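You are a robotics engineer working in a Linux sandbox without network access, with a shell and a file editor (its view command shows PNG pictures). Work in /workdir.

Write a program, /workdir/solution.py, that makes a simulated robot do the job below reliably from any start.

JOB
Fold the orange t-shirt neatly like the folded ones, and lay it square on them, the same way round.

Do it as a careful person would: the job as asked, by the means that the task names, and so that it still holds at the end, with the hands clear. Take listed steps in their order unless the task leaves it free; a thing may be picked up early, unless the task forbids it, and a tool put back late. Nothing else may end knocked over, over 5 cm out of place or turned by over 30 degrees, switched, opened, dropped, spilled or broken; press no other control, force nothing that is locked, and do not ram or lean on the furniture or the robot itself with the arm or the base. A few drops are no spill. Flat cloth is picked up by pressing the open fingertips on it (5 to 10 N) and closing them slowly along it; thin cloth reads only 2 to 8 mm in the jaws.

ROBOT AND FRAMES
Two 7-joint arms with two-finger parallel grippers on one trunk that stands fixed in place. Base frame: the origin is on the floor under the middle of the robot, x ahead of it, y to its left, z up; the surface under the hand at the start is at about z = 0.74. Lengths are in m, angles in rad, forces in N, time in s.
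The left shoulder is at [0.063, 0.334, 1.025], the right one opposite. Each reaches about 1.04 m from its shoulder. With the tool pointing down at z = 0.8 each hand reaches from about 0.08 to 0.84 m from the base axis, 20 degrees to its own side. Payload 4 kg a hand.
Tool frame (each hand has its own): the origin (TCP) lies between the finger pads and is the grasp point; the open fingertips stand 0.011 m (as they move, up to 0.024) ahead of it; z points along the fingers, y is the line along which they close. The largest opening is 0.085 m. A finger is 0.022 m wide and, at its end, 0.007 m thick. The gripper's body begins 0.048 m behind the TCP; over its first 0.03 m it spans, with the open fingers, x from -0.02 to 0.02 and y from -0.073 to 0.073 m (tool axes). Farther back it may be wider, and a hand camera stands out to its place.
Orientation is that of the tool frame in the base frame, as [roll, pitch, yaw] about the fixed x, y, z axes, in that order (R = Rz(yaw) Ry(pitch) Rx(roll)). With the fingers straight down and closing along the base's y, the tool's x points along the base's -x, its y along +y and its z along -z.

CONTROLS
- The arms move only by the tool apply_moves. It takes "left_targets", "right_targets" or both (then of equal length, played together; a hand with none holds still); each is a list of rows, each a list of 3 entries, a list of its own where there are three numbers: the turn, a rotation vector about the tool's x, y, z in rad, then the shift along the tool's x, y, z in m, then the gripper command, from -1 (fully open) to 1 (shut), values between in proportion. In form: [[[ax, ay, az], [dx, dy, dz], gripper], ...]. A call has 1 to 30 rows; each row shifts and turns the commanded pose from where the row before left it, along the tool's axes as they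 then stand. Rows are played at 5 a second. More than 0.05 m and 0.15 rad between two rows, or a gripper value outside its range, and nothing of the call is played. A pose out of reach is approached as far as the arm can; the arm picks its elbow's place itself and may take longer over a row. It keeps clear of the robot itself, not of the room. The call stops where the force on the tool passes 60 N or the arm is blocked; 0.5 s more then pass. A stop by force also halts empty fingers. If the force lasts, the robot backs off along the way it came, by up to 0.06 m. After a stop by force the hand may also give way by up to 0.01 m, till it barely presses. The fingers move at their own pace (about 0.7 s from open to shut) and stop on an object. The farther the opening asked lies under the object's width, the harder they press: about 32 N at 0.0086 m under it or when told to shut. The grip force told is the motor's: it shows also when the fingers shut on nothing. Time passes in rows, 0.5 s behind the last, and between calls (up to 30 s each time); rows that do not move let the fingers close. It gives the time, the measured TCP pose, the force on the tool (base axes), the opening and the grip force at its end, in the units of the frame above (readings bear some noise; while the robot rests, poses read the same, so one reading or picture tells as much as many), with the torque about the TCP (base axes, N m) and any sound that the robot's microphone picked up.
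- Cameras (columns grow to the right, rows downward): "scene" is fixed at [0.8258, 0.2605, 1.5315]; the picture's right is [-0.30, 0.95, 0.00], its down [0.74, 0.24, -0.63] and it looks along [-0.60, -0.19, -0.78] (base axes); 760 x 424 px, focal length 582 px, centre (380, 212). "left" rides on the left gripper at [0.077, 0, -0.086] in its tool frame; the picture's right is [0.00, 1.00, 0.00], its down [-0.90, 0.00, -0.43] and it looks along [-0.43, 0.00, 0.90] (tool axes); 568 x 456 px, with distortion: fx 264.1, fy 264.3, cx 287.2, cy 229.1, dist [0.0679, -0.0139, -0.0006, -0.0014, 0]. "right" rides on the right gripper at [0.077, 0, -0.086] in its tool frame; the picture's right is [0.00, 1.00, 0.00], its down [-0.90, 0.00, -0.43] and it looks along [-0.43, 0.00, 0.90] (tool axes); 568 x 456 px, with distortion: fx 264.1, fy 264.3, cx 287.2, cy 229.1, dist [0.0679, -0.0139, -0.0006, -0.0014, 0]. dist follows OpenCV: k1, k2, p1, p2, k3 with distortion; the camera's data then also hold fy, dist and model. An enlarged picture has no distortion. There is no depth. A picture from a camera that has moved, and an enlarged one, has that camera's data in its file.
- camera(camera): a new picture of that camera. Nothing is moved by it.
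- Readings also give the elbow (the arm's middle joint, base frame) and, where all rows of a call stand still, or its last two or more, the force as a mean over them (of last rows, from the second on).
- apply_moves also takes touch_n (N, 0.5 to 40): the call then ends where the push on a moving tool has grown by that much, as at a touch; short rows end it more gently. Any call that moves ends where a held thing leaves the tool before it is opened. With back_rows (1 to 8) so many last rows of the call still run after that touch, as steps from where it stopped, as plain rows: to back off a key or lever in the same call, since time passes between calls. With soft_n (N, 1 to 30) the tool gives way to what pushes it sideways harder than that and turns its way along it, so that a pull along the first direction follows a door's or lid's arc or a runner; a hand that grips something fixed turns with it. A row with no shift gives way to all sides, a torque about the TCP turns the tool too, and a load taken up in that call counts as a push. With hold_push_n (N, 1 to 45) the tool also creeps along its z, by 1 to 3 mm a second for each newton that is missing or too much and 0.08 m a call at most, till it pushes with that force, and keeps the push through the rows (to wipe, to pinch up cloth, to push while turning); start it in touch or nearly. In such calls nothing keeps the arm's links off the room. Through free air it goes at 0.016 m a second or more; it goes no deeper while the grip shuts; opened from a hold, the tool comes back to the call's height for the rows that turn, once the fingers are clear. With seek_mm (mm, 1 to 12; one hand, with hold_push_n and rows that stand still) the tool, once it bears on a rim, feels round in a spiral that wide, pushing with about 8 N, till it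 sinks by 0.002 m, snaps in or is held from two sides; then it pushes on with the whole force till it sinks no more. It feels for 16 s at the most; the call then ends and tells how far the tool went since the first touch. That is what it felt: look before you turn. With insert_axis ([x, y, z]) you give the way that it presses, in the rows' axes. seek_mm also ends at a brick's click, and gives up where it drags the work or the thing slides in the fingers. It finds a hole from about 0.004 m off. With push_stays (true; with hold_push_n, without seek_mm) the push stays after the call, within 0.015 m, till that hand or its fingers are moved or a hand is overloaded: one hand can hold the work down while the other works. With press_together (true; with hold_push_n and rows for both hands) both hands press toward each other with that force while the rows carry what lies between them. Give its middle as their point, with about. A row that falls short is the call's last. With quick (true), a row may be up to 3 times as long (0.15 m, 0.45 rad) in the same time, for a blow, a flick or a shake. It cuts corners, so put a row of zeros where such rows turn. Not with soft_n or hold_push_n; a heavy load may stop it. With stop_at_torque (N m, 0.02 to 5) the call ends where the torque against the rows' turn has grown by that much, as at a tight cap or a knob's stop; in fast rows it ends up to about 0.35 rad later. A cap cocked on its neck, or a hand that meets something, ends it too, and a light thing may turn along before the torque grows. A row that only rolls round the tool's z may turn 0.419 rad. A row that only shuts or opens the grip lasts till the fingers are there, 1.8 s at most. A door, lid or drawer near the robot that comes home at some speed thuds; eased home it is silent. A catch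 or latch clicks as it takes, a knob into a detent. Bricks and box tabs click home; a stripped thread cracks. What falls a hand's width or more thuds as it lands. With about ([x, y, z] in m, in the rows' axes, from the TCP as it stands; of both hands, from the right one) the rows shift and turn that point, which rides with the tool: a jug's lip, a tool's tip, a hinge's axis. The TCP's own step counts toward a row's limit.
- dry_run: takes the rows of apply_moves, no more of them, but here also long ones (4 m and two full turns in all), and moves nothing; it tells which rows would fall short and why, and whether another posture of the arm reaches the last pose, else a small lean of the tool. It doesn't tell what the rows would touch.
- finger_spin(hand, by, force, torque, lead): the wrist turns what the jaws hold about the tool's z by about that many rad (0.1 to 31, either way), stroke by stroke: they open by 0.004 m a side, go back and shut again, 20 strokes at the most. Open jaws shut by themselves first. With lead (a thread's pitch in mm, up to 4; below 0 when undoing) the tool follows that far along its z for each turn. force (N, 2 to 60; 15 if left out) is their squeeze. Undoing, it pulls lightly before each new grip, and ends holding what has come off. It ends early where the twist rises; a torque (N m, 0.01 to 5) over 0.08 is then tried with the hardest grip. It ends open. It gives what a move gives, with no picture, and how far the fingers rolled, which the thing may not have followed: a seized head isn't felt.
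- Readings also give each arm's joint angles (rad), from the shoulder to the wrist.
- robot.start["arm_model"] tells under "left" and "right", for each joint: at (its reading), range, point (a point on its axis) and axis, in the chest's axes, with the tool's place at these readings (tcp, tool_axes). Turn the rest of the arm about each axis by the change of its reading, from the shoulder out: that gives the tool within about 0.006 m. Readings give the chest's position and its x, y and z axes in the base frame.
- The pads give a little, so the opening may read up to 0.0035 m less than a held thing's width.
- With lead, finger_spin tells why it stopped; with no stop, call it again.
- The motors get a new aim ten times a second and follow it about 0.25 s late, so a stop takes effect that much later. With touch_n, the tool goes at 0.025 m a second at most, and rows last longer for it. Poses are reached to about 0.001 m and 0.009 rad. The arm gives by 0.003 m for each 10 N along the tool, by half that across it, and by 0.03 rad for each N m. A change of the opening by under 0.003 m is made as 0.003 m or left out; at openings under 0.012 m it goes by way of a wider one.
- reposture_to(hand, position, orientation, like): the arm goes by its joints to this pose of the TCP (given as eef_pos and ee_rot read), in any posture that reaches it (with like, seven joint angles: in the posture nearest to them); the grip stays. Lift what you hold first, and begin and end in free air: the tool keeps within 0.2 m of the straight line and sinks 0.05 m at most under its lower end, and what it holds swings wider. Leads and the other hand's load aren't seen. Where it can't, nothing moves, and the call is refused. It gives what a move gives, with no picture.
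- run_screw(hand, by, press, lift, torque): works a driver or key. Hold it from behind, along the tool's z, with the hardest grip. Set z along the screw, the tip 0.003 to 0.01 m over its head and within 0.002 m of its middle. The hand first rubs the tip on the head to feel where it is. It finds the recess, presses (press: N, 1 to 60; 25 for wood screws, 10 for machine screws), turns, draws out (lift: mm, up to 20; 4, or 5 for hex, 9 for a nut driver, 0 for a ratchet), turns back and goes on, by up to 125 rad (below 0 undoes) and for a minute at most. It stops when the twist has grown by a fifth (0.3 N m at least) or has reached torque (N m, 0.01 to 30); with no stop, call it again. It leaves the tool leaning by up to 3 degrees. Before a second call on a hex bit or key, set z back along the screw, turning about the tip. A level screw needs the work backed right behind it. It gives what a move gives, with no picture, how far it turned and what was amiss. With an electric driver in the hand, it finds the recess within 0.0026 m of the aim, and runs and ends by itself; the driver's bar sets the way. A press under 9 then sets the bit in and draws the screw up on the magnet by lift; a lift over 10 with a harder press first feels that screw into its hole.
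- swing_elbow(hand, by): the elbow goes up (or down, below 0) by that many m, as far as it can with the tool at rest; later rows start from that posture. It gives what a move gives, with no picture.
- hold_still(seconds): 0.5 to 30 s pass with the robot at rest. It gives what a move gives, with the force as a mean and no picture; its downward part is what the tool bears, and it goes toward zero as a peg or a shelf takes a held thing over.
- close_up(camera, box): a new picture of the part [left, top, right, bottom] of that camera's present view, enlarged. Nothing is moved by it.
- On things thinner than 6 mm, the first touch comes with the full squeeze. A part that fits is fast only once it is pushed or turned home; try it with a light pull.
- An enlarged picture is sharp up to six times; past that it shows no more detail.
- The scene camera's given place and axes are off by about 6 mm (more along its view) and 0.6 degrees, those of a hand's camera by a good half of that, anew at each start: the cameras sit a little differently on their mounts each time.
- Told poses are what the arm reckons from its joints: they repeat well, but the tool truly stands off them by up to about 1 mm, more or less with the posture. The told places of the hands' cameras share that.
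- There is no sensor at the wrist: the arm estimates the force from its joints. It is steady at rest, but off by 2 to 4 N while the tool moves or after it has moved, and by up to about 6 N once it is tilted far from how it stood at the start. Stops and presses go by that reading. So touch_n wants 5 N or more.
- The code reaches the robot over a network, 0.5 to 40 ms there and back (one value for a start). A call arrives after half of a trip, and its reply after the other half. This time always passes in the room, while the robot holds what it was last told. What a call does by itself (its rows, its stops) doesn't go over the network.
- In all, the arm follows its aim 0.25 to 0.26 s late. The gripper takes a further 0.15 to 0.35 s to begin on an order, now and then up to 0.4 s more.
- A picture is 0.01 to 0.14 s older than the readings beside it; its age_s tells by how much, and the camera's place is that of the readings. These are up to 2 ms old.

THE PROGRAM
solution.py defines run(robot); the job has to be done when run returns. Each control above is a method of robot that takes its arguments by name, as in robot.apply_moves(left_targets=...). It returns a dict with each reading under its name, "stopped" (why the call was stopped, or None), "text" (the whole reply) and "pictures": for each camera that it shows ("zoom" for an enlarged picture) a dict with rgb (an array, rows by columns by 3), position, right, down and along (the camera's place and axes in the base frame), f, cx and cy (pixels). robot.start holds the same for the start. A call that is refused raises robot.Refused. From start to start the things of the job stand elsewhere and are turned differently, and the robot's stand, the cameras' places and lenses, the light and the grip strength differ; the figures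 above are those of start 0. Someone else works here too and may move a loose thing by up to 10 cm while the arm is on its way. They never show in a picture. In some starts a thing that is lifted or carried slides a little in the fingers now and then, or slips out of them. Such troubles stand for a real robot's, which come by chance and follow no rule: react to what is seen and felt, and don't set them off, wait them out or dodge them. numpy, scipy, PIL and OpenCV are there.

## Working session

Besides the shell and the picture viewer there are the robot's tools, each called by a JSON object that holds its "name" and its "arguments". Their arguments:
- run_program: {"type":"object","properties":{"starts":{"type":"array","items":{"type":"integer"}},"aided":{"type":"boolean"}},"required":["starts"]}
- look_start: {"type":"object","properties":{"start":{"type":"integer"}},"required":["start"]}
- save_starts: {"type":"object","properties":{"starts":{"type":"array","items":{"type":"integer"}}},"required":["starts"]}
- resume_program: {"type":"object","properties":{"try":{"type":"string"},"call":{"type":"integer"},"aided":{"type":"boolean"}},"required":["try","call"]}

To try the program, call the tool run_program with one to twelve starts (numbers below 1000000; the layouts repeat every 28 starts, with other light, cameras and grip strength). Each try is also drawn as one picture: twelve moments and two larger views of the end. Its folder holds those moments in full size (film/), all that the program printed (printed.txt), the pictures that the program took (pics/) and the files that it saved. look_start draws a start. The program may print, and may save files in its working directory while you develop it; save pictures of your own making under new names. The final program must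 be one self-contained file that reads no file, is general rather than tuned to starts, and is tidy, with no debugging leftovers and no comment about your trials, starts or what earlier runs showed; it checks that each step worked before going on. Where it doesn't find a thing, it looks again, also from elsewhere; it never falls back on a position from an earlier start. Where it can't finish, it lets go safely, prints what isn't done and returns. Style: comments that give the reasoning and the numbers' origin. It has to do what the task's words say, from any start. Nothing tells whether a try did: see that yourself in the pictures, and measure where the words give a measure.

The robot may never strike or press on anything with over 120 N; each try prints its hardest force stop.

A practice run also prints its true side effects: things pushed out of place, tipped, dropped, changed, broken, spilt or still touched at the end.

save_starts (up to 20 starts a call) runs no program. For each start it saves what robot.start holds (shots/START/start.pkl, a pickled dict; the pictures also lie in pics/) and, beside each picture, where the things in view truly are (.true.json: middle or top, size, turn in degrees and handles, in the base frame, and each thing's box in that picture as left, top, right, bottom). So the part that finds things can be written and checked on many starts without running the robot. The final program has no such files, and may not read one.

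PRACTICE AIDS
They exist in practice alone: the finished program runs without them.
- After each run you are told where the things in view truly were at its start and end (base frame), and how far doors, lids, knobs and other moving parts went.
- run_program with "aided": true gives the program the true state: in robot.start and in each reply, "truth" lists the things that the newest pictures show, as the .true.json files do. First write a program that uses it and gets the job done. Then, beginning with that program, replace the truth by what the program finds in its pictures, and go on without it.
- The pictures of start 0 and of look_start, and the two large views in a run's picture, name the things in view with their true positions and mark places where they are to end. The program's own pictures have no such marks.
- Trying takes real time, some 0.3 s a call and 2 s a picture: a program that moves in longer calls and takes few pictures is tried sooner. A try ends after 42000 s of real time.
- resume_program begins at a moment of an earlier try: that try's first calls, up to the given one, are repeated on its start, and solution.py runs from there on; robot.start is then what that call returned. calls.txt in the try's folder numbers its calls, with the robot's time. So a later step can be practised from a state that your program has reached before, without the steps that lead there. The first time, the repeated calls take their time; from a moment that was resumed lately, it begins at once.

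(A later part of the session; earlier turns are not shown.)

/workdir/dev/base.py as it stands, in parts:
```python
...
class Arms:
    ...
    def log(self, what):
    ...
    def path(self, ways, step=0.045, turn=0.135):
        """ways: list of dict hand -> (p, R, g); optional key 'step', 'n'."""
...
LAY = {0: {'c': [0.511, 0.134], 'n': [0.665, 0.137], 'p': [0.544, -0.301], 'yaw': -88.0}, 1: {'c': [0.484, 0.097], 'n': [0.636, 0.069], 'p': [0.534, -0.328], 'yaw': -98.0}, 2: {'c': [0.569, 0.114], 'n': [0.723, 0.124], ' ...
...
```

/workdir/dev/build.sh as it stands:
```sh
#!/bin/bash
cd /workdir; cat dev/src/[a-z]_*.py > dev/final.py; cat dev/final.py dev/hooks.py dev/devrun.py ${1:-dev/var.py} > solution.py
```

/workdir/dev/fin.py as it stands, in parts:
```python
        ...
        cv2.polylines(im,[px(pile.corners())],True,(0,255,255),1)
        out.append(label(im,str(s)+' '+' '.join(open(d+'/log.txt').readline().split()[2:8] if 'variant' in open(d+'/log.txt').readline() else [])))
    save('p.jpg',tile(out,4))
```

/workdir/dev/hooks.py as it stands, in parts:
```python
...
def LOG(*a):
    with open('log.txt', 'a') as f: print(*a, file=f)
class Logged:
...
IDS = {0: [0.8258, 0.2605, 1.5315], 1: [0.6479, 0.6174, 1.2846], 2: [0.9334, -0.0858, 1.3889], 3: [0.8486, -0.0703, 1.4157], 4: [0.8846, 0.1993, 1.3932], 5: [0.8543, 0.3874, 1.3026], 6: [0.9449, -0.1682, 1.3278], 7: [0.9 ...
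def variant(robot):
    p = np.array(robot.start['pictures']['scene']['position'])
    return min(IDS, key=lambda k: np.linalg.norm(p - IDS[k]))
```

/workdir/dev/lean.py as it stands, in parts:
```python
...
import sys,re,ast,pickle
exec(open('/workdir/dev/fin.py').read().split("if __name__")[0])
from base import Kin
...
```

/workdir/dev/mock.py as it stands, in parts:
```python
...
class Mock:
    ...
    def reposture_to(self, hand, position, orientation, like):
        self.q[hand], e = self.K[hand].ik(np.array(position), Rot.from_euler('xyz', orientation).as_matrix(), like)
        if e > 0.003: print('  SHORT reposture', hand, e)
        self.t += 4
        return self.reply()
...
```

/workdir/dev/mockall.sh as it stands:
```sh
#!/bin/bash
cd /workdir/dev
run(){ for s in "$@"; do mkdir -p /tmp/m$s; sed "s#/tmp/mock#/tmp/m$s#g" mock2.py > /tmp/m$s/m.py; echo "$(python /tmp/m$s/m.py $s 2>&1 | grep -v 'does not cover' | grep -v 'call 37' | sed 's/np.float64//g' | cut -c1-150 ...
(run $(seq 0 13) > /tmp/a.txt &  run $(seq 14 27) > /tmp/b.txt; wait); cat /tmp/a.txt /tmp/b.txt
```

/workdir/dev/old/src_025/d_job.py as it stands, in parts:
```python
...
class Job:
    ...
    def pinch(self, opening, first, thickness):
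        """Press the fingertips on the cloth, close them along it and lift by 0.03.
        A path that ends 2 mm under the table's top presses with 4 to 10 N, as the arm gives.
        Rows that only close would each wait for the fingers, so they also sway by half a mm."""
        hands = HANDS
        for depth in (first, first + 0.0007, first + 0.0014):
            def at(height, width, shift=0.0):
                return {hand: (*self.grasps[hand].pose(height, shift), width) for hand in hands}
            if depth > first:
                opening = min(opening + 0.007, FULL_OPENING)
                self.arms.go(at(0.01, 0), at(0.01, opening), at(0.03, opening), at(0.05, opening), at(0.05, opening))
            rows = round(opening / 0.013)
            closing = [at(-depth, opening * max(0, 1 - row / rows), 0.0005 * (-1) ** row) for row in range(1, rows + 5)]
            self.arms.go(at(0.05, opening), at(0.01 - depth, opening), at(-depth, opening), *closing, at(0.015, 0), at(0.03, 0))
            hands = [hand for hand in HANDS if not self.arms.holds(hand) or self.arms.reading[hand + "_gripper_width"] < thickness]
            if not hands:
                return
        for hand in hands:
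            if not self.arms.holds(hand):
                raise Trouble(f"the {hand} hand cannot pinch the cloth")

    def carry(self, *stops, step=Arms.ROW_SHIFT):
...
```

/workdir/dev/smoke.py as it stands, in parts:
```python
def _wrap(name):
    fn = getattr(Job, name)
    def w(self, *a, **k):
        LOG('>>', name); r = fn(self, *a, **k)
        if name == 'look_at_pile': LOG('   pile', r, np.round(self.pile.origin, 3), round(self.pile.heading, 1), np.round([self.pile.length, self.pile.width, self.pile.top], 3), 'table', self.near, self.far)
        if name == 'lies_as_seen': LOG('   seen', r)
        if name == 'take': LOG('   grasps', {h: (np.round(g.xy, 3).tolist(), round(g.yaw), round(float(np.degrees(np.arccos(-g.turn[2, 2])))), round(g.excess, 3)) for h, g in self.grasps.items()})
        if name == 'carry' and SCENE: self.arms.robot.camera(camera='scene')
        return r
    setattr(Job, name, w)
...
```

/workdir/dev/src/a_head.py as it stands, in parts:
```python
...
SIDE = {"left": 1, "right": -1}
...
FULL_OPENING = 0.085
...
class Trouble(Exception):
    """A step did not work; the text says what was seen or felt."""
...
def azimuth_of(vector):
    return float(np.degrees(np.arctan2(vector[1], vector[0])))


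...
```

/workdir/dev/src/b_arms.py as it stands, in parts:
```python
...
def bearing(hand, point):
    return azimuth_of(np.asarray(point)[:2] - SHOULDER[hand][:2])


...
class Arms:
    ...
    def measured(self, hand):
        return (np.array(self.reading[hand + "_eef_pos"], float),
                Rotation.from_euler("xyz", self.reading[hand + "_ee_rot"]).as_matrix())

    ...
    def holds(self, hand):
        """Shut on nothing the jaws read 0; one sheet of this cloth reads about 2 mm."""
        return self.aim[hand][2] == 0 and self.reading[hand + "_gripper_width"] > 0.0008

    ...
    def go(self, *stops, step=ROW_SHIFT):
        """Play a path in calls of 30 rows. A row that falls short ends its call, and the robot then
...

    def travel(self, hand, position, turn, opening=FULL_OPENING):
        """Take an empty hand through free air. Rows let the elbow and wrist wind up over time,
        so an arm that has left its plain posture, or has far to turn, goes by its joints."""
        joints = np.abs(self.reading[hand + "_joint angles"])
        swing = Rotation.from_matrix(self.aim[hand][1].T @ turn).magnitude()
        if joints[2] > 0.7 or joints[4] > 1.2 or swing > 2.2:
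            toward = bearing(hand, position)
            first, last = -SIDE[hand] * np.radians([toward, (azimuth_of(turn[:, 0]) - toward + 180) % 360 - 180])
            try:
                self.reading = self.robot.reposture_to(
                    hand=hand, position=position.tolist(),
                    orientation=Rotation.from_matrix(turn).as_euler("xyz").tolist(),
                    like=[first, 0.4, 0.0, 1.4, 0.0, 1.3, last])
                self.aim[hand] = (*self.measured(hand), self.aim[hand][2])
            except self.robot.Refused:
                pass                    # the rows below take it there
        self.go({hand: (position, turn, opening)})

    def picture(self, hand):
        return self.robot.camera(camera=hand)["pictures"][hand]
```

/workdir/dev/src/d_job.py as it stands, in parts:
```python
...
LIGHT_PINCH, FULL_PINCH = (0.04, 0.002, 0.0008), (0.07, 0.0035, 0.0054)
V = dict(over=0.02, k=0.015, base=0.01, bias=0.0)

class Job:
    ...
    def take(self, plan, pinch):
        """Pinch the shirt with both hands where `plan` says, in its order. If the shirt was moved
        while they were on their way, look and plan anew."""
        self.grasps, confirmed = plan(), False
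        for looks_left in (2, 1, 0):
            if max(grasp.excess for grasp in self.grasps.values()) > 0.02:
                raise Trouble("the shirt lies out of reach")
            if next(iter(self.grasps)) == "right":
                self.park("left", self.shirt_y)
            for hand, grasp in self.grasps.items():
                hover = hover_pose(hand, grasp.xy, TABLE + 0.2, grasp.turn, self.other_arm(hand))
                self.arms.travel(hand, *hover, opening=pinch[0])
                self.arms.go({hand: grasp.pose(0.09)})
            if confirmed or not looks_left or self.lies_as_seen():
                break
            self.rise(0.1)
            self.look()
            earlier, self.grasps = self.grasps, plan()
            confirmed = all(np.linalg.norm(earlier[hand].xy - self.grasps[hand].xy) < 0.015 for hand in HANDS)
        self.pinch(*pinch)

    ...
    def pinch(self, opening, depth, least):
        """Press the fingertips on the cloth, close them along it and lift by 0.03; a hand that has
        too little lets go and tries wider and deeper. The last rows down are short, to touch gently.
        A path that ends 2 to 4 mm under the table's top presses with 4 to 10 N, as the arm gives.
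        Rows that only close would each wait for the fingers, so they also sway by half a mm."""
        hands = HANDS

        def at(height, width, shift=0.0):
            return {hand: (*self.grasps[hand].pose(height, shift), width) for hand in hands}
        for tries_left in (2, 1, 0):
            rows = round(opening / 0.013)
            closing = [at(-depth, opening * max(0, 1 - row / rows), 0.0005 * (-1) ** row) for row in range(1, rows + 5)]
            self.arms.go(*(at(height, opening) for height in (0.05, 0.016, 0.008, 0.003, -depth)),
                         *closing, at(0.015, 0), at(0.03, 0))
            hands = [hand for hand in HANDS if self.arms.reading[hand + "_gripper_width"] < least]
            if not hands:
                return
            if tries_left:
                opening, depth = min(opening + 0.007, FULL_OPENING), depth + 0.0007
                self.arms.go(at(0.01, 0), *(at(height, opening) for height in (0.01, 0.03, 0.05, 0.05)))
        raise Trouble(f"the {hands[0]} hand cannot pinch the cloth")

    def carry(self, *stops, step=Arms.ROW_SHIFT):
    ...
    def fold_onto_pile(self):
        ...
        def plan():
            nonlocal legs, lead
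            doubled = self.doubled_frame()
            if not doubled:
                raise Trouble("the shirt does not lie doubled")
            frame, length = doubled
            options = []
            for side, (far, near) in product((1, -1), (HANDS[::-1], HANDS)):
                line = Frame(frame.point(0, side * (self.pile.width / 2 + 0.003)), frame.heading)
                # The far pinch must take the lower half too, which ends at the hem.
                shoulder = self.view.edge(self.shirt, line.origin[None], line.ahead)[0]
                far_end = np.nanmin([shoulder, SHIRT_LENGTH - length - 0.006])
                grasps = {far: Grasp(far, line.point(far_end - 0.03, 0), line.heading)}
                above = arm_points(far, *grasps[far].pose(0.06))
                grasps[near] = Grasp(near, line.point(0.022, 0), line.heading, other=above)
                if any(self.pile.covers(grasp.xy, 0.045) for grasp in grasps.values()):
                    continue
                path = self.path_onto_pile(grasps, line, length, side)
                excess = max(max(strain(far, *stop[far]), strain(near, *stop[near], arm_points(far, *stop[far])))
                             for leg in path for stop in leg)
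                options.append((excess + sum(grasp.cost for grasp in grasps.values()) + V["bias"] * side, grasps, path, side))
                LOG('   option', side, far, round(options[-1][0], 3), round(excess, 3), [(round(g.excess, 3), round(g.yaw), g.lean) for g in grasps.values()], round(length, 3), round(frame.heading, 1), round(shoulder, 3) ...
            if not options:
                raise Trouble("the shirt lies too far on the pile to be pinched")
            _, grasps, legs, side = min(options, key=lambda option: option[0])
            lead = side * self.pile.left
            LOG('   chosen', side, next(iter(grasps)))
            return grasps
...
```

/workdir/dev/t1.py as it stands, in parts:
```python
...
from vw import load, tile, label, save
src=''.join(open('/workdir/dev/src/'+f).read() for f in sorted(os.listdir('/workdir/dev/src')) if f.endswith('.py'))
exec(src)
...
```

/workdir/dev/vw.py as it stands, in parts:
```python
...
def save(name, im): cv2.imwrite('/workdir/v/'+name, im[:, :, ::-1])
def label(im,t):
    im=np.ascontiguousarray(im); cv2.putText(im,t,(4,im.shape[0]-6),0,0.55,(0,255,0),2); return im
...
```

```bash
cd /workdir; grep -v " T " /tmp/m0/log.txt | awk '/>> fold_onto_pile/{f=1} f' | head -30 | cut -c1-200;  grep -v " T " runs/026_start0/log.txt | awk '/>> fold_onto_pile/{f=1} f' | head -18 | cut -c1-200
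```

```text
>> fold_onto_pile
>> take
   option 1 right 0.014 0.005 [(0.0, 6, 27), (0.0, 0, 6)] 0.355 0.0 0.324
   option 1 left 0.001 0.001 [(0.0, 0, 0), (0.0, 0, 0)] 0.355 0.0 0.324
   option -1 right 0.007 0.007 [(0.0, 0, 0), (0.0, 0, 0)] 0.355 0.0 0.324
   option -1 left 0.002 0.002 [(0.0, 0, 0), (0.0, 0, 0)] 0.355 0.0 0.324
   chosen 1 left
#100 [   11s] t=136.4 apply6 l [0.621, 0.247, 0.964] w=0.07 F=[0, 0, 0] r [0.517, -0.346, 1.203] w=0.085 F=[0, 0, 0] ['']
       J [0.41, 0.7, 0.53, 1.17, -0.34, 1.35, 0.09] [0.4, 0.27, 0.67, 1.09, -0.2, 1.68, 0.2]
#101 [   11s] t=137.5 apply3 l [0.621, 0.247, 0.854] w=0.07 F=[0, 0, 0] r [0.517, -0.346, 1.203] w=0.085 F=[0, 0, 0] ['']
       J [0.4, 0.81, 0.49, 1.34, -0.39, 1.09, 0.14] [0.4, 0.27, 0.67, 1.09, -0.2, 1.68, 0.2]
#102 [   11s] t=140.8 apply14 l [0.621, 0.247, 0.854] w=0.07 F=[0, 0, 0] r [0.309, 0.157, 0.964] w=0.07 F=[0, 0, 0] ['']
       J [0.4, 0.81, 0.49, 1.34, -0.39, 1.09, 0.14] [1.27, 0.63, 0.33, 1.25, -0.2, 1.29, -0.95]
#103 [   11s] t=142.1 apply4 l [0.621, 0.247, 0.854] w=0.07 F=[0, 0, 0] r [0.353, 0.247, 0.854] w=0.07 F=[0, 0, 0] ['']
       J [0.4, 0.81, 0.49, 1.34, -0.39, 1.09, 0.14] [1.21, 0.98, 0.3, 0.92, -0.26, 1.27, -0.96]
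>> lies_as_seen
#104 camera left
#105 camera right
   seen True
#106 [   12s] t=145.8 apply16 l [0.621, 0.247, 0.794] w=0.006 F=[0, 0, 0] r [0.353, 0.247, 0.794] w=0.006 F=[0, 0, 0] ['']
       J [0.39, 0.89, 0.46, 1.39, -0.43, 0.96, 0.17] [1.22, 1.05, 0.29, 0.98, -0.28, 1.15, -0.95]
   grasps {'left': ([0.621, 0.247], 0, 0, 0.0), 'right': ([0.353, 0.247], 0, 0, 0.0)}
>> carry
#107 [   12s] t=151.3 apply25 l [0.652, -0.273, 1.24] w=0.006 F=[0, 0, 0] r [0.386, -0.299, 1.251] w=0.006 F=[0, 0, 0] ['']
       J [0.95, 0.72, 0.49, 0.68, -0.53, 0.79, -0.61] [0.71, -0.01, 0.62, 1.21, 0.01, 1.83, -0.06]
#108 camera scene
#109 camera left
#110 camera right
>> carry
#111 [   12s] t=154.0 apply11 l [0.658, -0.435, 1.041] w=0.006 F=[0, 0, 0] r [0.39, -0.465, 1.054] w=0.006 F=[0, 0, 0] ['']
>> fold_onto_pile
>> take
   option right 0.001 [(0.0, 7, 18), (0.0, 49, 45)] 0.359 0.9 0.324
   option left 0.0 [(0.0, 1, 0), (0.0, 1, -9)] 0.359 0.9 0.324
#102 [ 2708s] t=188.0 apply6 l [0.563, 0.243, 0.963] w=0.0699 F=[-0.8, 0.4, 0.5] r [0.518, -0.352, 1.203] w=0.0852 F=[0.2, -0.1, 0.7] 
       J [0.14, 0.54, -0.04, 1.4, 0.02, 1.2, -0.2] [-0.08, 0.25, -0.02, 1.07, -0.01, 1.66, 0.05]
#103 [ 2712s] t=189.2 apply3 l [0.56, 0.242, 0.853] w=0.0699 F=[-0.1, 0.1, 1.7] r [0.518, -0.352, 1.203] w=0.0852 F=[0.7, 0.2, 0.6] 
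       J [0.15, 0.67, -0.04, 1.57, 0.04, 0.91, -0.21] [-0.08, 0.25, -0.02, 1.07, -0.01, 1.66, 0.05]
#104 [ 2724s] t=193.0 apply14 l [0.56, 0.242, 0.854] w=0.0699 F=[-0.4, -0.1, 0.9] r [0.256, 0.146, 0.965] w=0.0705 F=[-0.2, 0.2, 0.7] 
       J [0.15, 0.66, -0.04, 1.57, 0.04, 0.91, -0.21] [0.91, 0.63, -0.33, 1.29, 0.05, 1.31, -1.19]
#105 [ 2728s] t=194.4 apply4 l [0.56, 0.242, 0.854] w=0.0699 F=[-0.3, -0.1, 0.6] r [0.294, 0.238, 0.855] w=0.0705 F=[0.4, -0.9, 0.0] 
       J [0.15, 0.66, -0.04, 1.57, 0.04, 0.91, -0.21] [1.0, 0.97, -0.28, 0.97, 0.09, 1.3, -1.17]
>> lies_as_seen
#106 camera left
#107 camera right
   seen True
#108 [ 2999s] t=200.6 apply16 l [0.561, 0.242, 0.795] w=0.0068 F=[0.8, -0.6, 0.2] r [0.295, 0.238, 0.796] w=0.0072 F=[-0.2, -1.1, 0.9] 
       J [0.15, 0.76, -0.04, 1.61, 0.03, 0.78, -0.21] [0.99, 1.03, -0.29, 1.04, 0.12, 1.15, -1.18]
```

```bash
cd /workdir; python - <<'E'
def sub(path, old, new):
    s = open(path).read(); assert s.count(old) == 1, (path, old, s.count(old)); open(path, 'w').write(s.replace(old, new))
B, C, D = ('/workdir/dev/src/' + f for f in ('b_arms.py', 'c_see.py', 'd_job.py'))
s = open(B).read(); a, b = s.index('    def travel'), s.index('    def picture')
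s = s[:a] + '''    def unwind(self, hand, position, turn):
        """Rows let the elbow and wrist wind up over time, while `strain` reckons with the elbow up.
        So an arm that has left its plain posture, or has far to turn, goes to the pose by its joints."""
        joints = self.reading[hand + "_joint angles"]
        swing = Rotation.from_matrix(self.aim[hand][1].T @ turn).magnitude()
        if -0.7 < joints[2] < 0.3 and abs(joints[4]) < 1.2 and swing < 2.2:     # above 0 the elbow turns inward
            return
        toward = bearing(hand, position)
        first, last = -SIDE[hand] * np.radians([toward, (azimuth_of(turn[:, 0]) - toward + 180) % 360 - 180])
        try:
            self.reading = self.robot.reposture_to(
                hand=hand, position=position.tolist(), orientation=Rotation.from_matrix(turn).as_euler("xyz").tolist(),
                like=[first, 0.4, 0.0, 1.4, 0.0, 1.3, last])
            self.aim[hand] = (*self.measured(hand), self.aim[hand][2])
        except self.robot.Refused:
            pass                        # it stays as it is, and rows take it on from there

    def travel(self, hand, position, turn, opening=FULL_OPENING):
        """Take an empty hand through free air."""
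        self.unwind(hand, position, turn)
        self.go({hand: (position, turn, opening)})

''' + s[b:]
open(B, 'w').write(s)
sub(D, '''                self.arms.travel(hand, *hover, opening=pinch[0])
''', '''                self.arms.travel(hand, *hover, opening=pinch[0])
                self.arms.unwind(hand, *hover)
''')
sub(D, '''                options.append((excess + sum(grasp.cost for grasp in grasps.values()) + V["bias"] * side, grasps, path, side))
''', '''                # At the pile's right edge the left hand would lean low over the shirt, so that way costs more.
                cost = excess + sum(grasp.cost for grasp in grasps.values()) + 0.03 * (side == -1)
                options.append((cost, grasps, path, side))
''')
sub(D, ', bias=0.0', '')
# a thin pinch after the last try is still carried
sub(D, '''        raise Trouble(f"the {hands[0]} hand cannot pinch the cloth")
''', '''        for hand in hands:
            if not self.arms.holds(hand):
                raise Trouble(f"the {hand} hand cannot pinch the cloth")
''')
sub(D, '''        too little lets go and tries wider and deeper. The last rows''', '''        too little lets go and tries wider and deeper, twice at most, as each try leaves a ridge. The last rows''')
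E
sed -n '/def reposture_to/,/^    def /p' dev/mock.py
cat >> dev/hooks.py <<'E'
class DevStop(BaseException): pass
_spread, _count = Job.spread, [0]
ROUNDS = 1
def spread(self):
    _count[0] += 1
    if _count[0] > ROUNDS: raise DevStop()
    return _spread(self)
Job.spread = spread
E
cat > dev/devrun.py <<'E'
_run = run
def run(robot):
    r = Logged(robot)
    setup(r)
    try: _run(r)
    except Trouble as e: print('TROUBLE', e); LOG('TROUBLE', e)
    except DevStop: print('TROUBLE dev stop')
E
cat > dev/var.py <<'E'
def setup(robot):
    v = variant(robot)
    if v in (20, 26, 21, 23, 25): V['k'] = 0.02
    LOG('variant', v, V['k'], V['base'])
E
dev/build.sh; cd dev; time ./mockall.sh | sed 's/(0.0, /(/g' | awk '{ $13=""; print }' | sed -E 's/ -?1 (right|left) [0-9.]+ [0-9.]+ \[[^]]*\)  ?//' | cut -c1-250
```

```text
    def reposture_to(self, hand, position, orientation, like):
        self.q[hand], e = self.K[hand].ik(np.array(position), Rot.from_euler('xyz', orientation).as_matrix(), like)
        if e > 0.003: print('  SHORT reposture', hand, e)
        self.t += 4
        return self.reply()
    def camera(self, camera):
start 0 time 182 calls 121 releases 4 gap ((0.138), 104) cpu 1 left
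SHORT call 38 phase 1 left 0.004 5 [0.862 0.405 0.849] [-0.09  0.11 0.03 -0.11 1.47 -1.47] start 1 time 184 calls 122 releases 4 gap ((0.125), 105) cpu 131 left
start 2 time 179 calls 120 releases 4 gap ((0.132), 103) cpu 1 left
start 3 time 178 calls 120 releases 4 gap ((0.138), 103) cpu 1 left
start 4 time 187 calls 123 releases 4 gap ((0.13), 105) cpu 1 left
SHORT call 38 phase 1 left 0.005 5 [0.909 0.375 0.847] [-0.05  0.09 0.03 -0.1 1.3 -1.51] start 5 time 178 calls 120 releases 4 gap ((0.141), 103) cpu 141 left
start 6 time 179 calls 120 releases 4 gap ((0.133), 103) cpu 1 left
start 7 time 180 calls 121 releases 4 gap ((0.125), 104) cpu 1 left
start 8 time 180 calls 121 releases 4 gap ((0.13), 103) cpu 1 left
start 9 time 183 calls 121 releases 4 gap ((0.138), 103) cpu 1 left
start 10 time 183 calls 122 releases 4 gap ((0.124), 112) cpu 1 right
start 11 time 183 calls 122 releases 4 gap ((0.136), 110) cpu -1 left
start 12 time 188 calls 123 releases 4 gap ((0.14), 111) cpu 1 right
start 13 time 184 calls 122 releases 4 gap ((0.127), 108) cpu 1 right
start 14 time 191 calls 124 releases 4 gap ((0.128), 114) cpu 1 right
start 15 time 196 calls 124 releases 4 gap ((0.11), 65) cpu -1 right
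start 16 time 189 calls 123 releases 4 gap ((0.126), 113) cpu 1 right
SHORT call 38 phase 1 left 0.004 5 [0.862 0.392 0.848] [-0.08  0.11 0.03 -0.11 1.47 -1.49] SHORT call 38 phase 1 right 0.003 5 [ 0.861 -0.127 0.849] [ 0.25 1.39 0.2 0.03 -0.2 1.39 -1.81] start 17 time 185 calls 122 releases 4 gap ((0.127), 104) cpu 1
start 18 time 185 calls 122 releases 4 gap ((0.126), 111) cpu 1 right
start 19 time 189 calls 122 releases 4 gap ((0.146), 110) cpu -1 left
start 20 time 191 calls 123 releases 4 gap ((0.132), 111) cpu 1 right
start 21 time 190 calls 123 releases 4 gap ((0.133), 112) cpu 1 right
start 22 time 192 calls 123 releases 4 gap ((0.131), 110) cpu 1 right
SHORT call 38 phase 1 left 0.004 5 [0.907 0.377 0.847] [-0.06  0.09 0.03 -0.09 1.31 -1.51] start 23 time 183 calls 121 releases 4 gap ((0.142), 103) cpu 161 left
SHORT call 38 phase 1 left 0.004 5 [0.862 0.407 0.849] [-0.1  0.09 0.03 -0.1 1.47 -1.47] start 24 time 184 calls 122 releases 4 gap ((0.127), 105) cpu 131 left
SHORT call 38 phase 1 left 0.005 5 [0.955 0.429 0.846] [-0.11  0.07 0.03 -0.08 1.09 -1.46] start 25 time 177 calls 120 releases 4 gap ((0.129), 103) cpu 141 left
start 26 time 182 calls 121 releases 4 gap ((0.13), 111) cpu 1 right
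start 27 time 183 calls 122 releases 4 gap ((0.134), 105) cpu 1 left
real	3m17.457s
user	6m9.538s
sys	0m13.838s
```

```bash
cd /workdir; python - <<'E'
import sys; sys.path.insert(0,'/workdir/dev')
from base import LAY
s=open('/workdir/dev/hooks.py').read()
a=s.index('IDS = {'); b=s.index('def _wrap')
s=s[:a]+'IDS = '+str({k:LAY[k]['p']+LAY[k]['c']+[round((LAY[k]['yaw']+90)/500,4)] for k in range(28)})+'''
def layout(job):
    return min(IDS, key=lambda k: np.linalg.norm(np.subtract([*job.pile.origin, job.pile.heading / 500], np.array(IDS[k])[[0, 1, 4]]) + [0.005, 0.005, 0]))
'''+s[b:]
s=s.replace("        if name == 'lies_as_seen'","        if name == 'look_at_pile' and r: vary(layout(self))\n        if name == 'lies_as_seen'")
open('/workdir/dev/hooks.py','w').write(s)
E
cat > dev/var.py <<'E'
def setup(robot): pass
def vary(v):
    if v in (20, 26, 21, 23, 25): V['k'] = 0.02
    LOG('variant', v, V['k'], V['base'])
E
python - <<'E'
s=open('/workdir/dev/fin.py').read()
a=s.index("        out.append(label(im,str(s)"); b=s.index("    save('p.jpg'")
s=s[:a]+"        T=open(d+'/log.txt').read(); out.append(label(im,f'{s} ({s%28}) '+' '.join(re.findall(r'variant \\d+ (.*)',T)[:1]+re.findall(r'chosen (.*)',T)[-1:])))\n"+s[b:]
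open('/workdir/dev/fin.py','w').write(s)
E
dev/build.sh; cd dev; python mock2.py 20 | tail -2; grep variant /tmp/mock/log.txt
```

```text
Not done: the shirt lies on the pile, but does not cover it.
start 20 time 191 calls 123 releases 4 gap (np.float64(0.129), 111) cpu 14
Traceback (most recent call last):
  File "<stdin>", line 4, in <module>
ValueError: substring not found
```

```bash
cd /workdir; python - <<'E'
import sys; sys.path.insert(0,'/workdir/dev')
from base import LAY
old=open('/workdir/runs/026_start0/solution.py').read()
wrap=old[old.index('def _wrap'):old.index('_run = run')]
wrap=wrap.replace("        if name == 'lies_as_seen'","        if name == 'look_at_pile' and r: vary(layout(self))\n        if name == 'lies_as_seen'")
h=open('/workdir/dev/hooks.py').read(); stop=h[h.index('class DevStop'):]; open('/workdir/dev/hooks.py','w').write(h[:h.index('class DevStop')])
d='IDS = '+str({k:LAY[k]['p']+[round((LAY[k]['yaw']+90)/500,4)] for k in range(28)})+'''
def layout(job):
    return min(IDS, key=lambda k: np.linalg.norm(np.subtract([*job.pile.origin, job.pile.heading / 500], IDS[k]) + [0.005, 0.005, 0]))
'''+wrap+stop+open('/workdir/dev/devrun.py').read()
open('/workdir/dev/devrun.py','w').write(d)
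E
dev/build.sh; cd dev; for s in 20 23; do python mock2.py $s | tail -2; grep -E "variant|chosen" /tmp/mock/log.txt; done; tail -32 devrun.py | cut -c1-160
```

```text
Not done: the shirt lies on the pile, but does not cover it.
start 20 time 191 calls 134 releases 4 gap (np.float64(0.132), 116) cpu 13
variant 20 0.02 0.01
   chosen 1 right
Not done: the shirt lies on the pile, but does not cover it.
start 23 time 183 calls 132 releases 4 gap (np.float64(0.142), 105) cpu 10
variant 23 0.02 0.01
   chosen 1 left
    return min(IDS, key=lambda k: np.linalg.norm(np.subtract([*job.pile.origin, job.pile.heading / 500], IDS[k]) + [0.005, 0.005, 0]))
def _wrap(name):
    fn = getattr(Job, name)
    def w(self, *a, **k):
        global STEP
        if name in ('spread', 'lay_flat', 'double', 'fold_onto_pile'): STEP = name
        LOG('>>', name); r = fn(self, *a, **k)
        if name in ('look_at_pile', 'follow_pile'): LOG('   pile', r, np.round(self.pile.origin, 3), round(self.pile.heading, 1), np.round([self.pile.length, se
        if name == 'look_at_pile' and r: vary(layout(self))
        if name == 'lies_as_seen': LOG('   seen', r)
        if name == 'take': LOG('   grasps', {h: (np.round(g.xy, 3).tolist(), round(g.yaw), round(float(np.degrees(np.arccos(min(1, -g.turn[2, 2]))))), round(g.e
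        if name == 'carry' and STEP in ('fold_onto_pile', 'double'):
            for c in (('scene', 'left', 'right') if STEP != 'double' else ('scene',)): self.arms.robot.camera(camera=c)
        return r
    w.__name__ = name; setattr(Job, name, w)
STEP = None
for _n in ('look_at_pile', 'follow_pile', 'check_packet', 'put_down', 'lies_as_seen', 'take', 'spread', 'lay_flat', 'double', 'fold_onto_pile', 'look', 'carry')
class DevStop(BaseException): pass
_spread, _count = Job.spread, [0]
ROUNDS = 1
def spread(self):
    _count[0] += 1
    if _count[0] > ROUNDS: raise DevStop()
    return _spread(self)
Job.spread = spread
_run = run
def run(robot):
    r = Logged(robot)
    setup(r)
    try: _run(r)
    except Trouble as e: print('TROUBLE', e); LOG('TROUBLE', e)
    except DevStop: print('TROUBLE dev stop')
```

{"name": "run_program", "arguments": {"starts": [11,15,19,7,13,20,26,4,23,25,21,2], "aided": true}}

```text
start 11: the program ran to its end; ended at 236 s after 136 calls; force stops 0; side effects: none; picture: runs/030_start11/film.png
truly, at the start (base frame, m): orange t-shirt middle [0.61, 0.335, 0.764], its own corners (two of the hem, then the upper outer ends) [[0.457, 0.43, 0.742], [0.395, 0.339, 0.755], [0.661, 0.145, 0.741], [0.54, 0.424, 0.775]], the middle of its top edge [0.764, 0.332, 0.742], 27% lying open; folded orange t-shirt middle [0.615, -0.103, 0.769], turned -99.0 degrees; folded orange t-shirt middle [0.618, -0.113, 0.749], turned -101.0 degrees
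truly, at the end (base frame, m): orange t-shirt middle [0.602, -0.123, 0.791], its own corners (two of the hem, then the upper outer ends) [[0.766, -0.088, 0.781], [0.667, -0.23, 0.795], [0.655, -0.09, 0.795], [0.675, -0.096, 0.78]], the middle of its top edge [0.779, -0.16, 0.781], 29% lying open; folded orange t-shirt middle [0.615, -0.103, 0.769], turned -99.0 degrees
Not done: the shirt lies on the pile, but stands out over its edges.

start 15: the program ran to its end; ended at 237 s after 131 calls; force stops 0; side effects: none; picture: runs/030_start15/film.png
truly, at the start (base frame, m): orange t-shirt middle [0.57, 0.497, 0.764], its own corners (two of the hem, then the upper outer ends) [[0.425, 0.603, 0.742], [0.356, 0.517, 0.755], [0.607, 0.304, 0.741], [0.507, 0.591, 0.775]], the middle of its top edge [0.724, 0.483, 0.742], 27% lying open; folded orange t-shirt middle [0.604, 0.052, 0.769], turned -80.0 degrees; folded orange t-shirt middle [0.609, 0.053, 0.749], turned -83.0 degrees
truly, at the end (base frame, m): orange t-shirt middle [0.59, 0.04, 0.79], its own corners (two of the hem, then the upper outer ends) [[0.751, 0.139, 0.781], [0.721, 0.042, 0.781], [0.656, 0.03, 0.792], [0.64, 0.082, 0.78]], the middle of its top edge [0.766, 0.058, 0.781], 29% lying open
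The shirt lies folded on the pile.

start 19: the program ran to its end; ended at 250 s after 137 calls; force stops 0; side effects: none; picture: runs/030_start19/film.png
truly, at the start (base frame, m): orange t-shirt middle [0.466, 0.391, 0.764], its own corners (two of the hem, then the upper outer ends) [[0.308, 0.475, 0.742], [0.252, 0.38, 0.755], [0.531, 0.205, 0.741], [0.391, 0.474, 0.775]], the middle of its top edge [0.621, 0.399, 0.742], 27% lying open; folded orange t-shirt middle [0.524, -0.039, 0.769], turned -91.0 degrees; folded orange t-shirt middle [0.53, -0.049, 0.749], turned -94.0 degrees
truly, at the end (base frame, m): orange t-shirt middle [0.509, -0.046, 0.791], its own corners (two of the hem, then the upper outer ends) [[0.662, 0.033, 0.782], [0.603, -0.098, 0.793], [0.561, -0.036, 0.796], [0.568, -0.031, 0.78]], the middle of its top edge [0.693, -0.056, 0.781], 30% lying open; folded orange t-shirt middle [0.524, -0.039, 0.769], turned -91.0 degrees
The shirt lies folded on the pile.

start 7: the program ran to its end; ended at 234 s after 127 calls; force stops 0; side effects: none; picture: runs/030_start7/film.png
truly, at the start (base frame, m): orange t-shirt middle [0.573, 0.064, 0.764], its own corners (two of the hem, then the upper outer ends) [[0.424, 0.164, 0.742], [0.359, 0.075, 0.755], [0.618, -0.127, 0.741], [0.507, 0.155, 0.775]], the middle of its top edge [0.727, 0.057, 0.742], 27% lying open; folded orange t-shirt middle [0.539, -0.369, 0.769], turned -87.0 degrees; folded orange t-shirt middle [0.544, -0.374, 0.749], turned -89.0 degrees
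truly, at the end (base frame, m): orange t-shirt middle [0.525, -0.375, 0.791], its own corners (two of the hem, then the upper outer ends) [[0.683, -0.286, 0.781], [0.673, -0.393, 0.781], [0.593, -0.379, 0.78], [0.556, -0.413, 0.805]], the middle of its top edge [0.7, -0.358, 0.781], 28% lying open; folded orange t-shirt middle [0.539, -0.369, 0.769], turned -87.0 degrees
The shirt lies folded on the pile.

start 13: the program ran to its end; ended at 229 s after 127 calls; force stops 0; side effects: none; picture: runs/030_start13/film.png
truly, at the start (base frame, m): orange t-shirt middle [0.569, 0.112, 0.764], its own corners (two of the hem, then the upper outer ends) [[0.416, 0.204, 0.742], [0.355, 0.113, 0.755], [0.624, -0.077, 0.741], [0.499, 0.199, 0.775]], the middle of its top edge [0.724, 0.111, 0.742], 27% lying open; folded orange t-shirt middle [0.618, -0.347, 0.769], turned -98.0 degrees; folded orange t-shirt middle [0.621, -0.358, 0.749], turned -101.0 degrees
truly, at the end (base frame, m): orange t-shirt middle [0.593, -0.35, 0.794], its own corners (two of the hem, then the upper outer ends) [[0.735, -0.296, 0.781], [0.74, -0.384, 0.78], [0.655, -0.367, 0.78], [0.621, -0.396, 0.806]], the middle of its top edge [0.761, -0.376, 0.79], 25% lying open; folded orange t-shirt middle [0.618, -0.347, 0.769], turned -98.0 degrees
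The shirt lies folded on the pile.

start 20: the program ran to its end; ended at 231 s after 128 calls; force stops 0; side effects: none; picture: runs/030_start20/film.png
truly, at the start (base frame, m): orange t-shirt middle [0.472, -0.022, 0.764], its own corners (two of the hem, then the upper outer ends) [[0.326, 0.081, 0.742], [0.259, -0.006, 0.755], [0.513, -0.215, 0.741], [0.408, 0.07, 0.775]], the middle of its top edge [0.626, -0.034, 0.742], 27% lying open; folded orange t-shirt middle [0.497, -0.461, 0.769], turned -91.0 degrees; folded orange t-shirt middle [0.503, -0.472, 0.749], turned -94.0 degrees
truly, at the end (base frame, m): orange t-shirt middle [0.472, -0.468, 0.793], its own corners (two of the hem, then the upper outer ends) [[0.613, -0.436, 0.781], [0.626, -0.508, 0.781], [0.522, -0.467, 0.78], [0.54, -0.512, 0.793]], the middle of its top edge [0.644, -0.47, 0.781], 27% lying open; folded orange t-shirt middle [0.497, -0.461, 0.769], turned -91.0 degrees
The shirt lies folded on the pile.

start 26: the program ran to its end; ended at 231 s after 128 calls; force stops 0; side effects: none; picture: runs/030_start26/film.png
truly, at the start (base frame, m): orange t-shirt middle [0.592, -0.063, 0.764], its own corners (two of the hem, then the upper outer ends) [[0.449, 0.046, 0.742], [0.379, -0.038, 0.755], [0.625, -0.256, 0.741], [0.531, 0.032, 0.775]], the middle of its top edge [0.745, -0.08, 0.742], 27% lying open; folded orange t-shirt middle [0.567, -0.469, 0.769], turned -91.0 degrees
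truly, at the end (base frame, m): orange t-shirt middle [0.549, -0.481, 0.793], its own corners (two of the hem, then the upper outer ends) [[0.7, -0.419, 0.781], [0.694, -0.498, 0.781], [0.63, -0.496, 0.78], [0.609, -0.505, 0.807]], the middle of its top edge [0.716, -0.473, 0.781], 28% lying open; folded orange t-shirt middle [0.567, -0.469, 0.769], turned -91.0 degrees
The shirt lies folded on the pile.

start 4: the program ran to its end; ended at 233 s after 129 calls; force stops 0; side effects: none; picture: runs/030_start4/film.png
truly, at the start (base frame, m): orange t-shirt middle [0.478, 0.056, 0.764], its own corners (two of the hem, then the upper outer ends) [[0.327, 0.153, 0.742], [0.264, 0.064, 0.754], [0.526, -0.135, 0.741], [0.41, 0.145, 0.775]], the middle of its top edge [0.632, 0.05, 0.742], 27% lying open; folded orange t-shirt middle [0.488, -0.363, 0.769], turned -76.0 degrees
truly, at the end (base frame, m): orange t-shirt middle [0.468, -0.36, 0.793], its own corners (two of the hem, then the upper outer ends) [[0.591, -0.267, 0.788], [0.612, -0.338, 0.791], [0.521, -0.348, 0.78], [0.523, -0.391, 0.803]], the middle of its top edge [0.639, -0.326, 0.781], 27% lying open; folded orange t-shirt middle [0.488, -0.363, 0.769], turned -76.0 degrees
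The shirt lies folded on the pile.

start 23: the program ran to its end; ended at 232 s after 128 calls; force stops 0; side effects: none; picture: runs/030_start23/film.png
truly, at the start (base frame, m): orange t-shirt middle [0.508, 0.094, 0.764], its own corners (two of the hem, then the upper outer ends) [[0.355, 0.187, 0.742], [0.294, 0.095, 0.755], [0.562, -0.096, 0.741], [0.438, 0.181, 0.775]], the middle of its top edge [0.663, 0.093, 0.742], 27% lying open; folded orange t-shirt middle [0.5, -0.356, 0.769], turned -98.0 degrees; folded orange t-shirt middle [0.504, -0.368, 0.749], turned -100.0 degrees
truly, at the end (base frame, m): orange t-shirt middle [0.493, -0.367, 0.794], its own corners (two of the hem, then the upper outer ends) [[0.638, -0.309, 0.781], [0.608, -0.405, 0.781], [0.57, -0.378, 0.781], [0.526, -0.388, 0.807]], the middle of its top edge [0.671, -0.392, 0.781], 29% lying open; folded orange t-shirt middle [0.5, -0.356, 0.769], turned -98.0 degrees
The shirt lies folded on the pile.

start 25: the program ran to its end; ended at 224 s after 127 calls; force stops 0; side effects: none; picture: runs/030_start25/film.png
truly, at the start (base frame, m): orange t-shirt middle [0.568, 0.157, 0.764], its own corners (two of the hem, then the upper outer ends) [[0.412, 0.247, 0.742], [0.354, 0.154, 0.755], [0.626, -0.031, 0.741], [0.495, 0.243, 0.775]], the middle of its top edge [0.722, 0.16, 0.742], 27% lying open; folded orange t-shirt middle [0.56, -0.287, 0.769], turned -92.0 degrees; folded orange t-shirt middle [0.566, -0.298, 0.749], turned -94.0 degrees
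truly, at the end (base frame, m): orange t-shirt middle [0.54, -0.283, 0.792], its own corners (two of the hem, then the upper outer ends) [[0.69, -0.223, 0.781], [0.638, -0.299, 0.781], [0.588, -0.319, 0.78], [0.596, -0.323, 0.807]], the middle of its top edge [0.72, -0.285, 0.781], 29% lying open; folded orange t-shirt middle [0.56, -0.287, 0.769], turned -92.0 degrees
The shirt lies folded on the pile.

start 21: the program ran to its end; ended at 236 s after 130 calls; force stops 0; side effects: none; picture: runs/030_start21/film.png
truly, at the start (base frame, m): orange t-shirt middle [0.49, -0.027, 0.764], its own corners (two of the hem, then the upper outer ends) [[0.34, 0.071, 0.742], [0.276, -0.019, 0.755], [0.537, -0.218, 0.741], [0.422, 0.063, 0.775]], the middle of its top edge [0.644, -0.033, 0.742], 27% lying open; folded orange t-shirt middle [0.507, -0.449, 0.769], turned -103.0 degrees; folded orange t-shirt middle [0.509, -0.454, 0.749], turned -105.0 degrees
truly, at the end (base frame, m): orange t-shirt middle [0.483, -0.444, 0.793], its own corners (two of the hem, then the upper outer ends) [[0.61, -0.417, 0.781], [0.591, -0.497, 0.781], [0.567, -0.437, 0.78], [0.533, -0.445, 0.789]], the middle of its top edge [0.659, -0.485, 0.781], 28% lying open; folded orange t-shirt middle [0.507, -0.449, 0.769], turned -103.0 degrees
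The shirt lies folded on the pile.

start 2: the program ran to its end; ended at 257 s after 141 calls; force stops 0; side effects: none; picture: runs/030_start2/film.png
truly, at the start (base frame, m): orange t-shirt middle [0.569, 0.114, 0.764], its own corners (two of the hem, then the upper outer ends) [[0.41, 0.195, 0.742], [0.355, 0.1, 0.755], [0.636, -0.071, 0.741], [0.492, 0.196, 0.775]], the middle of its top edge [0.723, 0.124, 0.742], 27% lying open; folded orange t-shirt middle [0.58, -0.353, 0.769], turned -73.0 degrees; folded orange t-shirt middle [0.584, -0.359, 0.749], turned -76.0 degrees
truly, at the end (base frame, m): orange t-shirt middle [0.571, -0.361, 0.793], its own corners (two of the hem, then the upper outer ends) [[0.672, -0.266, 0.781], [0.7, -0.328, 0.781], [0.638, -0.337, 0.78], [0.626, -0.393, 0.803]], the middle of its top edge [0.747, -0.314, 0.781], 28% lying open; folded orange t-shirt middle [0.58, -0.353, 0.769], turned -73.0 degrees
The shirt lies folded on the pile.
```

```bash
cd /workdir; python dev/fin.py 030; python dev/lean.py 030; python dev/trace.py 030 | grep -E "==|#" | awk '/==/{print; next} {l=$0} /#/{a[n++%1]=l; print l}' | awk '/==/{if(p)print p; print; p=""; next}{p=$0}END{print p}'
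```

```text
  2 l fwd   41 side  -52 tip ( 111, 450) | r fwd    6 side   -3 tip (-159, 449) | neck-slR  115 neck-slL  139 neck  176 slR   60 neck below far tip  103 hemR  131
  4 l fwd   30 side  -47 tip ( 125, 441) | r fwd    5 side   -2 tip (-152, 444) | neck-slR  130 neck-slL  131 neck  167 slR   38 neck below far tip  104 hemR  134
  7 l fwd   51 side  -46 tip ( 116, 448) | r fwd    6 side   -1 tip (-155, 450) | neck-slR  107 neck-slL  147 neck  165 slR   59 neck below far tip   88 hemR  139
 11 l fwd   44 side  -20 tip ( 105, 450) | r fwd    8 side    7 tip (-155, 442) | neck-slR  114 neck-slL  106 neck  168 slR   53 neck below far tip   98 hemR   84
 13 r fwd   31 side    3 tip ( 124, 461) | l fwd   31 side  -32 tip (-143, 432) | neck-slR  118 neck-slL  123 neck  158 slR   40 neck below far tip  115 hemR  141
 15 l fwd   32 side  -18 tip ( 116, 453) | r fwd   10 side    7 tip (-151, 447) | neck-slR  106 neck-slL  121 neck  169 slR   64 neck below far tip  105 hemR  138
 19 r fwd   23 side   12 tip ( 101, 457) | l fwd    8 side   -9 tip (-161, 446) | neck-slR  136 neck-slL  130 neck  181 slR   45 neck below far tip  107 hemR   99
 20 r fwd   15 side   -4 tip ( 120, 455) | l fwd   90 side  -69 tip (-147, 430) | neck-slR  136 neck-slL  115 neck  169 slR   33 neck below far tip  102 hemR  143
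 21 r fwd   17 side   -0 tip ( 112, 456) | l fwd   51 side  -50 tip (-152, 430) | neck-slR  105 neck-slL  128 neck  173 slR   68 neck below far tip  105 hemR  134
 23 l fwd   56 side  -39 tip ( 112, 452) | r fwd    7 side    1 tip (-155, 458) | neck-slR  105 neck-slL  138 neck  167 slR   63 neck below far tip   98 hemR  112
 25 l fwd   49 side  -36 tip ( 112, 448) | r fwd    6 side    1 tip (-156, 451) | neck-slR  126 neck-slL  130 neck  154 slR   28 neck below far tip   99 hemR   87
 26 r fwd   26 side   -5 tip ( 118, 455) | l fwd   35 side  -52 tip (-150, 426) | neck-slR   96 neck-slL  111 neck  162 slR   66 neck below far tip   97 hemR  149
== 2 [ 0.58  -0.358] 15.9 0.355 0.272 0.776
#135 L( 104, 284,  80) R(-164, 278,  79) hemL ( 114, 199,   2) hemR ( 124, 132,   2) slR (  62, 140,   1) slL (  35,  90,  24) neck ( 173, 133,   2)
== 4 [ 0.485 -0.358] 14.0 0.354 0.274 0.77
#122 L( 115, 284,  73) R(-161, 279,  73) hemL ( 125, 200,   9) hemR ( 128, 126,  12) slR (  37, 138,   1) slL (  29,  96,  24) neck ( 157, 131,   2)
== 7 [ 0.533 -0.374] 2.3 0.354 0.276 0.775
#120 L( 121, 291,  77) R(-164, 279,  76) hemL ( 153, 220,   2) hemR ( 139, 113,   2) slR (  60, 131,   1) slL (  21,  98,  26) neck ( 168, 147,   2)
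== 11 [ 0.61  -0.112] -9.2 0.356 0.277 0.769
#127 L(  64,  40, 158) R(-127,-220, 151) hemL ( 150, 187,   2) hemR (  75,  31,  16) slR (  41, 167,  16) slL (  62, 165,   1) neck ( 175, 118,   2)
== 13 [ 0.615 -0.358] -7.9 0.354 0.275 0.772
#121 L(-156, 282,  74) R( 116, 281,  73) hemL ( 110, 215,   2) hemR ( 127, 129,   1) slR (  41, 134,   1) slL (  11, 101,  27) neck ( 147, 140,  11)
== 15 [0.597 0.042] 8.6 0.355 0.279 0.77
#125 L( 111,  -1,  73) R(-160,  -4,  70) hemL ( 167, 212,   2) hemR ( 123, 121,   2) slR (  57, 119,  13) slL (  48, 173,   1) neck ( 169, 130,   2)
== 19 [ 0.518 -0.044] -0.8 0.353 0.277 0.774
#130 L(-166,  -5,  76) R(  92,  -6,  77) hemL ( 143, 218,   3) hemR (  86,  86,  14) slR (  43, 147,  17) slL (  50, 152,   1) neck ( 175, 129,   2)
== 20 [ 0.49  -0.466] -0.8 0.354 0.277 0.771
#122 L(-159, 286,  74) R( 107, 281,  72) hemL ( 123, 170,   2) hemR ( 137,  98,   2) slR (  32, 138,   1) slL (  51,  93,  14) neck ( 154, 137,   2)
== 21 [ 0.498 -0.449] -11.9 0.355 0.277 0.768
#125 L(-209, 498, 151) R( 101, 283, 150) hemL ( 103, 193,   2) hemR ( 101, 111,   2) slR (  65, 164,   1) slL (  33, 150,  10) neck ( 165, 136,   2)
== 23 [ 0.505 -0.366] -8.1 0.353 0.275 0.784
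#122 L( 109, 286,  86) R(-163, 279,  87) hemL ( 124, 213,   2) hemR ( 107, 113,   2) slR (  66, 135,   2) slL (  24, 119,  28) neck ( 168, 135,   2)
== 25 [ 0.562 -0.286] -1.1 0.354 0.277 0.774
#121 L( 120, 293,  76) R(-167, 280,  75) hemL ( 127, 204,   2) hemR (  76, 127,   2) slR (  27, 106,   1) slL (  35, 102,  28) neck ( 158, 143,   2)
== 26 [ 0.564 -0.474] -0.8 0.353 0.275 0.769
#122 L(-158, 284,  72) R( 109, 280,  71) hemL ( 135, 194,   2) hemR ( 130, 115,   2) slR (  66, 116,   1) slL (  45, 107,  28) neck ( 152, 141,   2)
```

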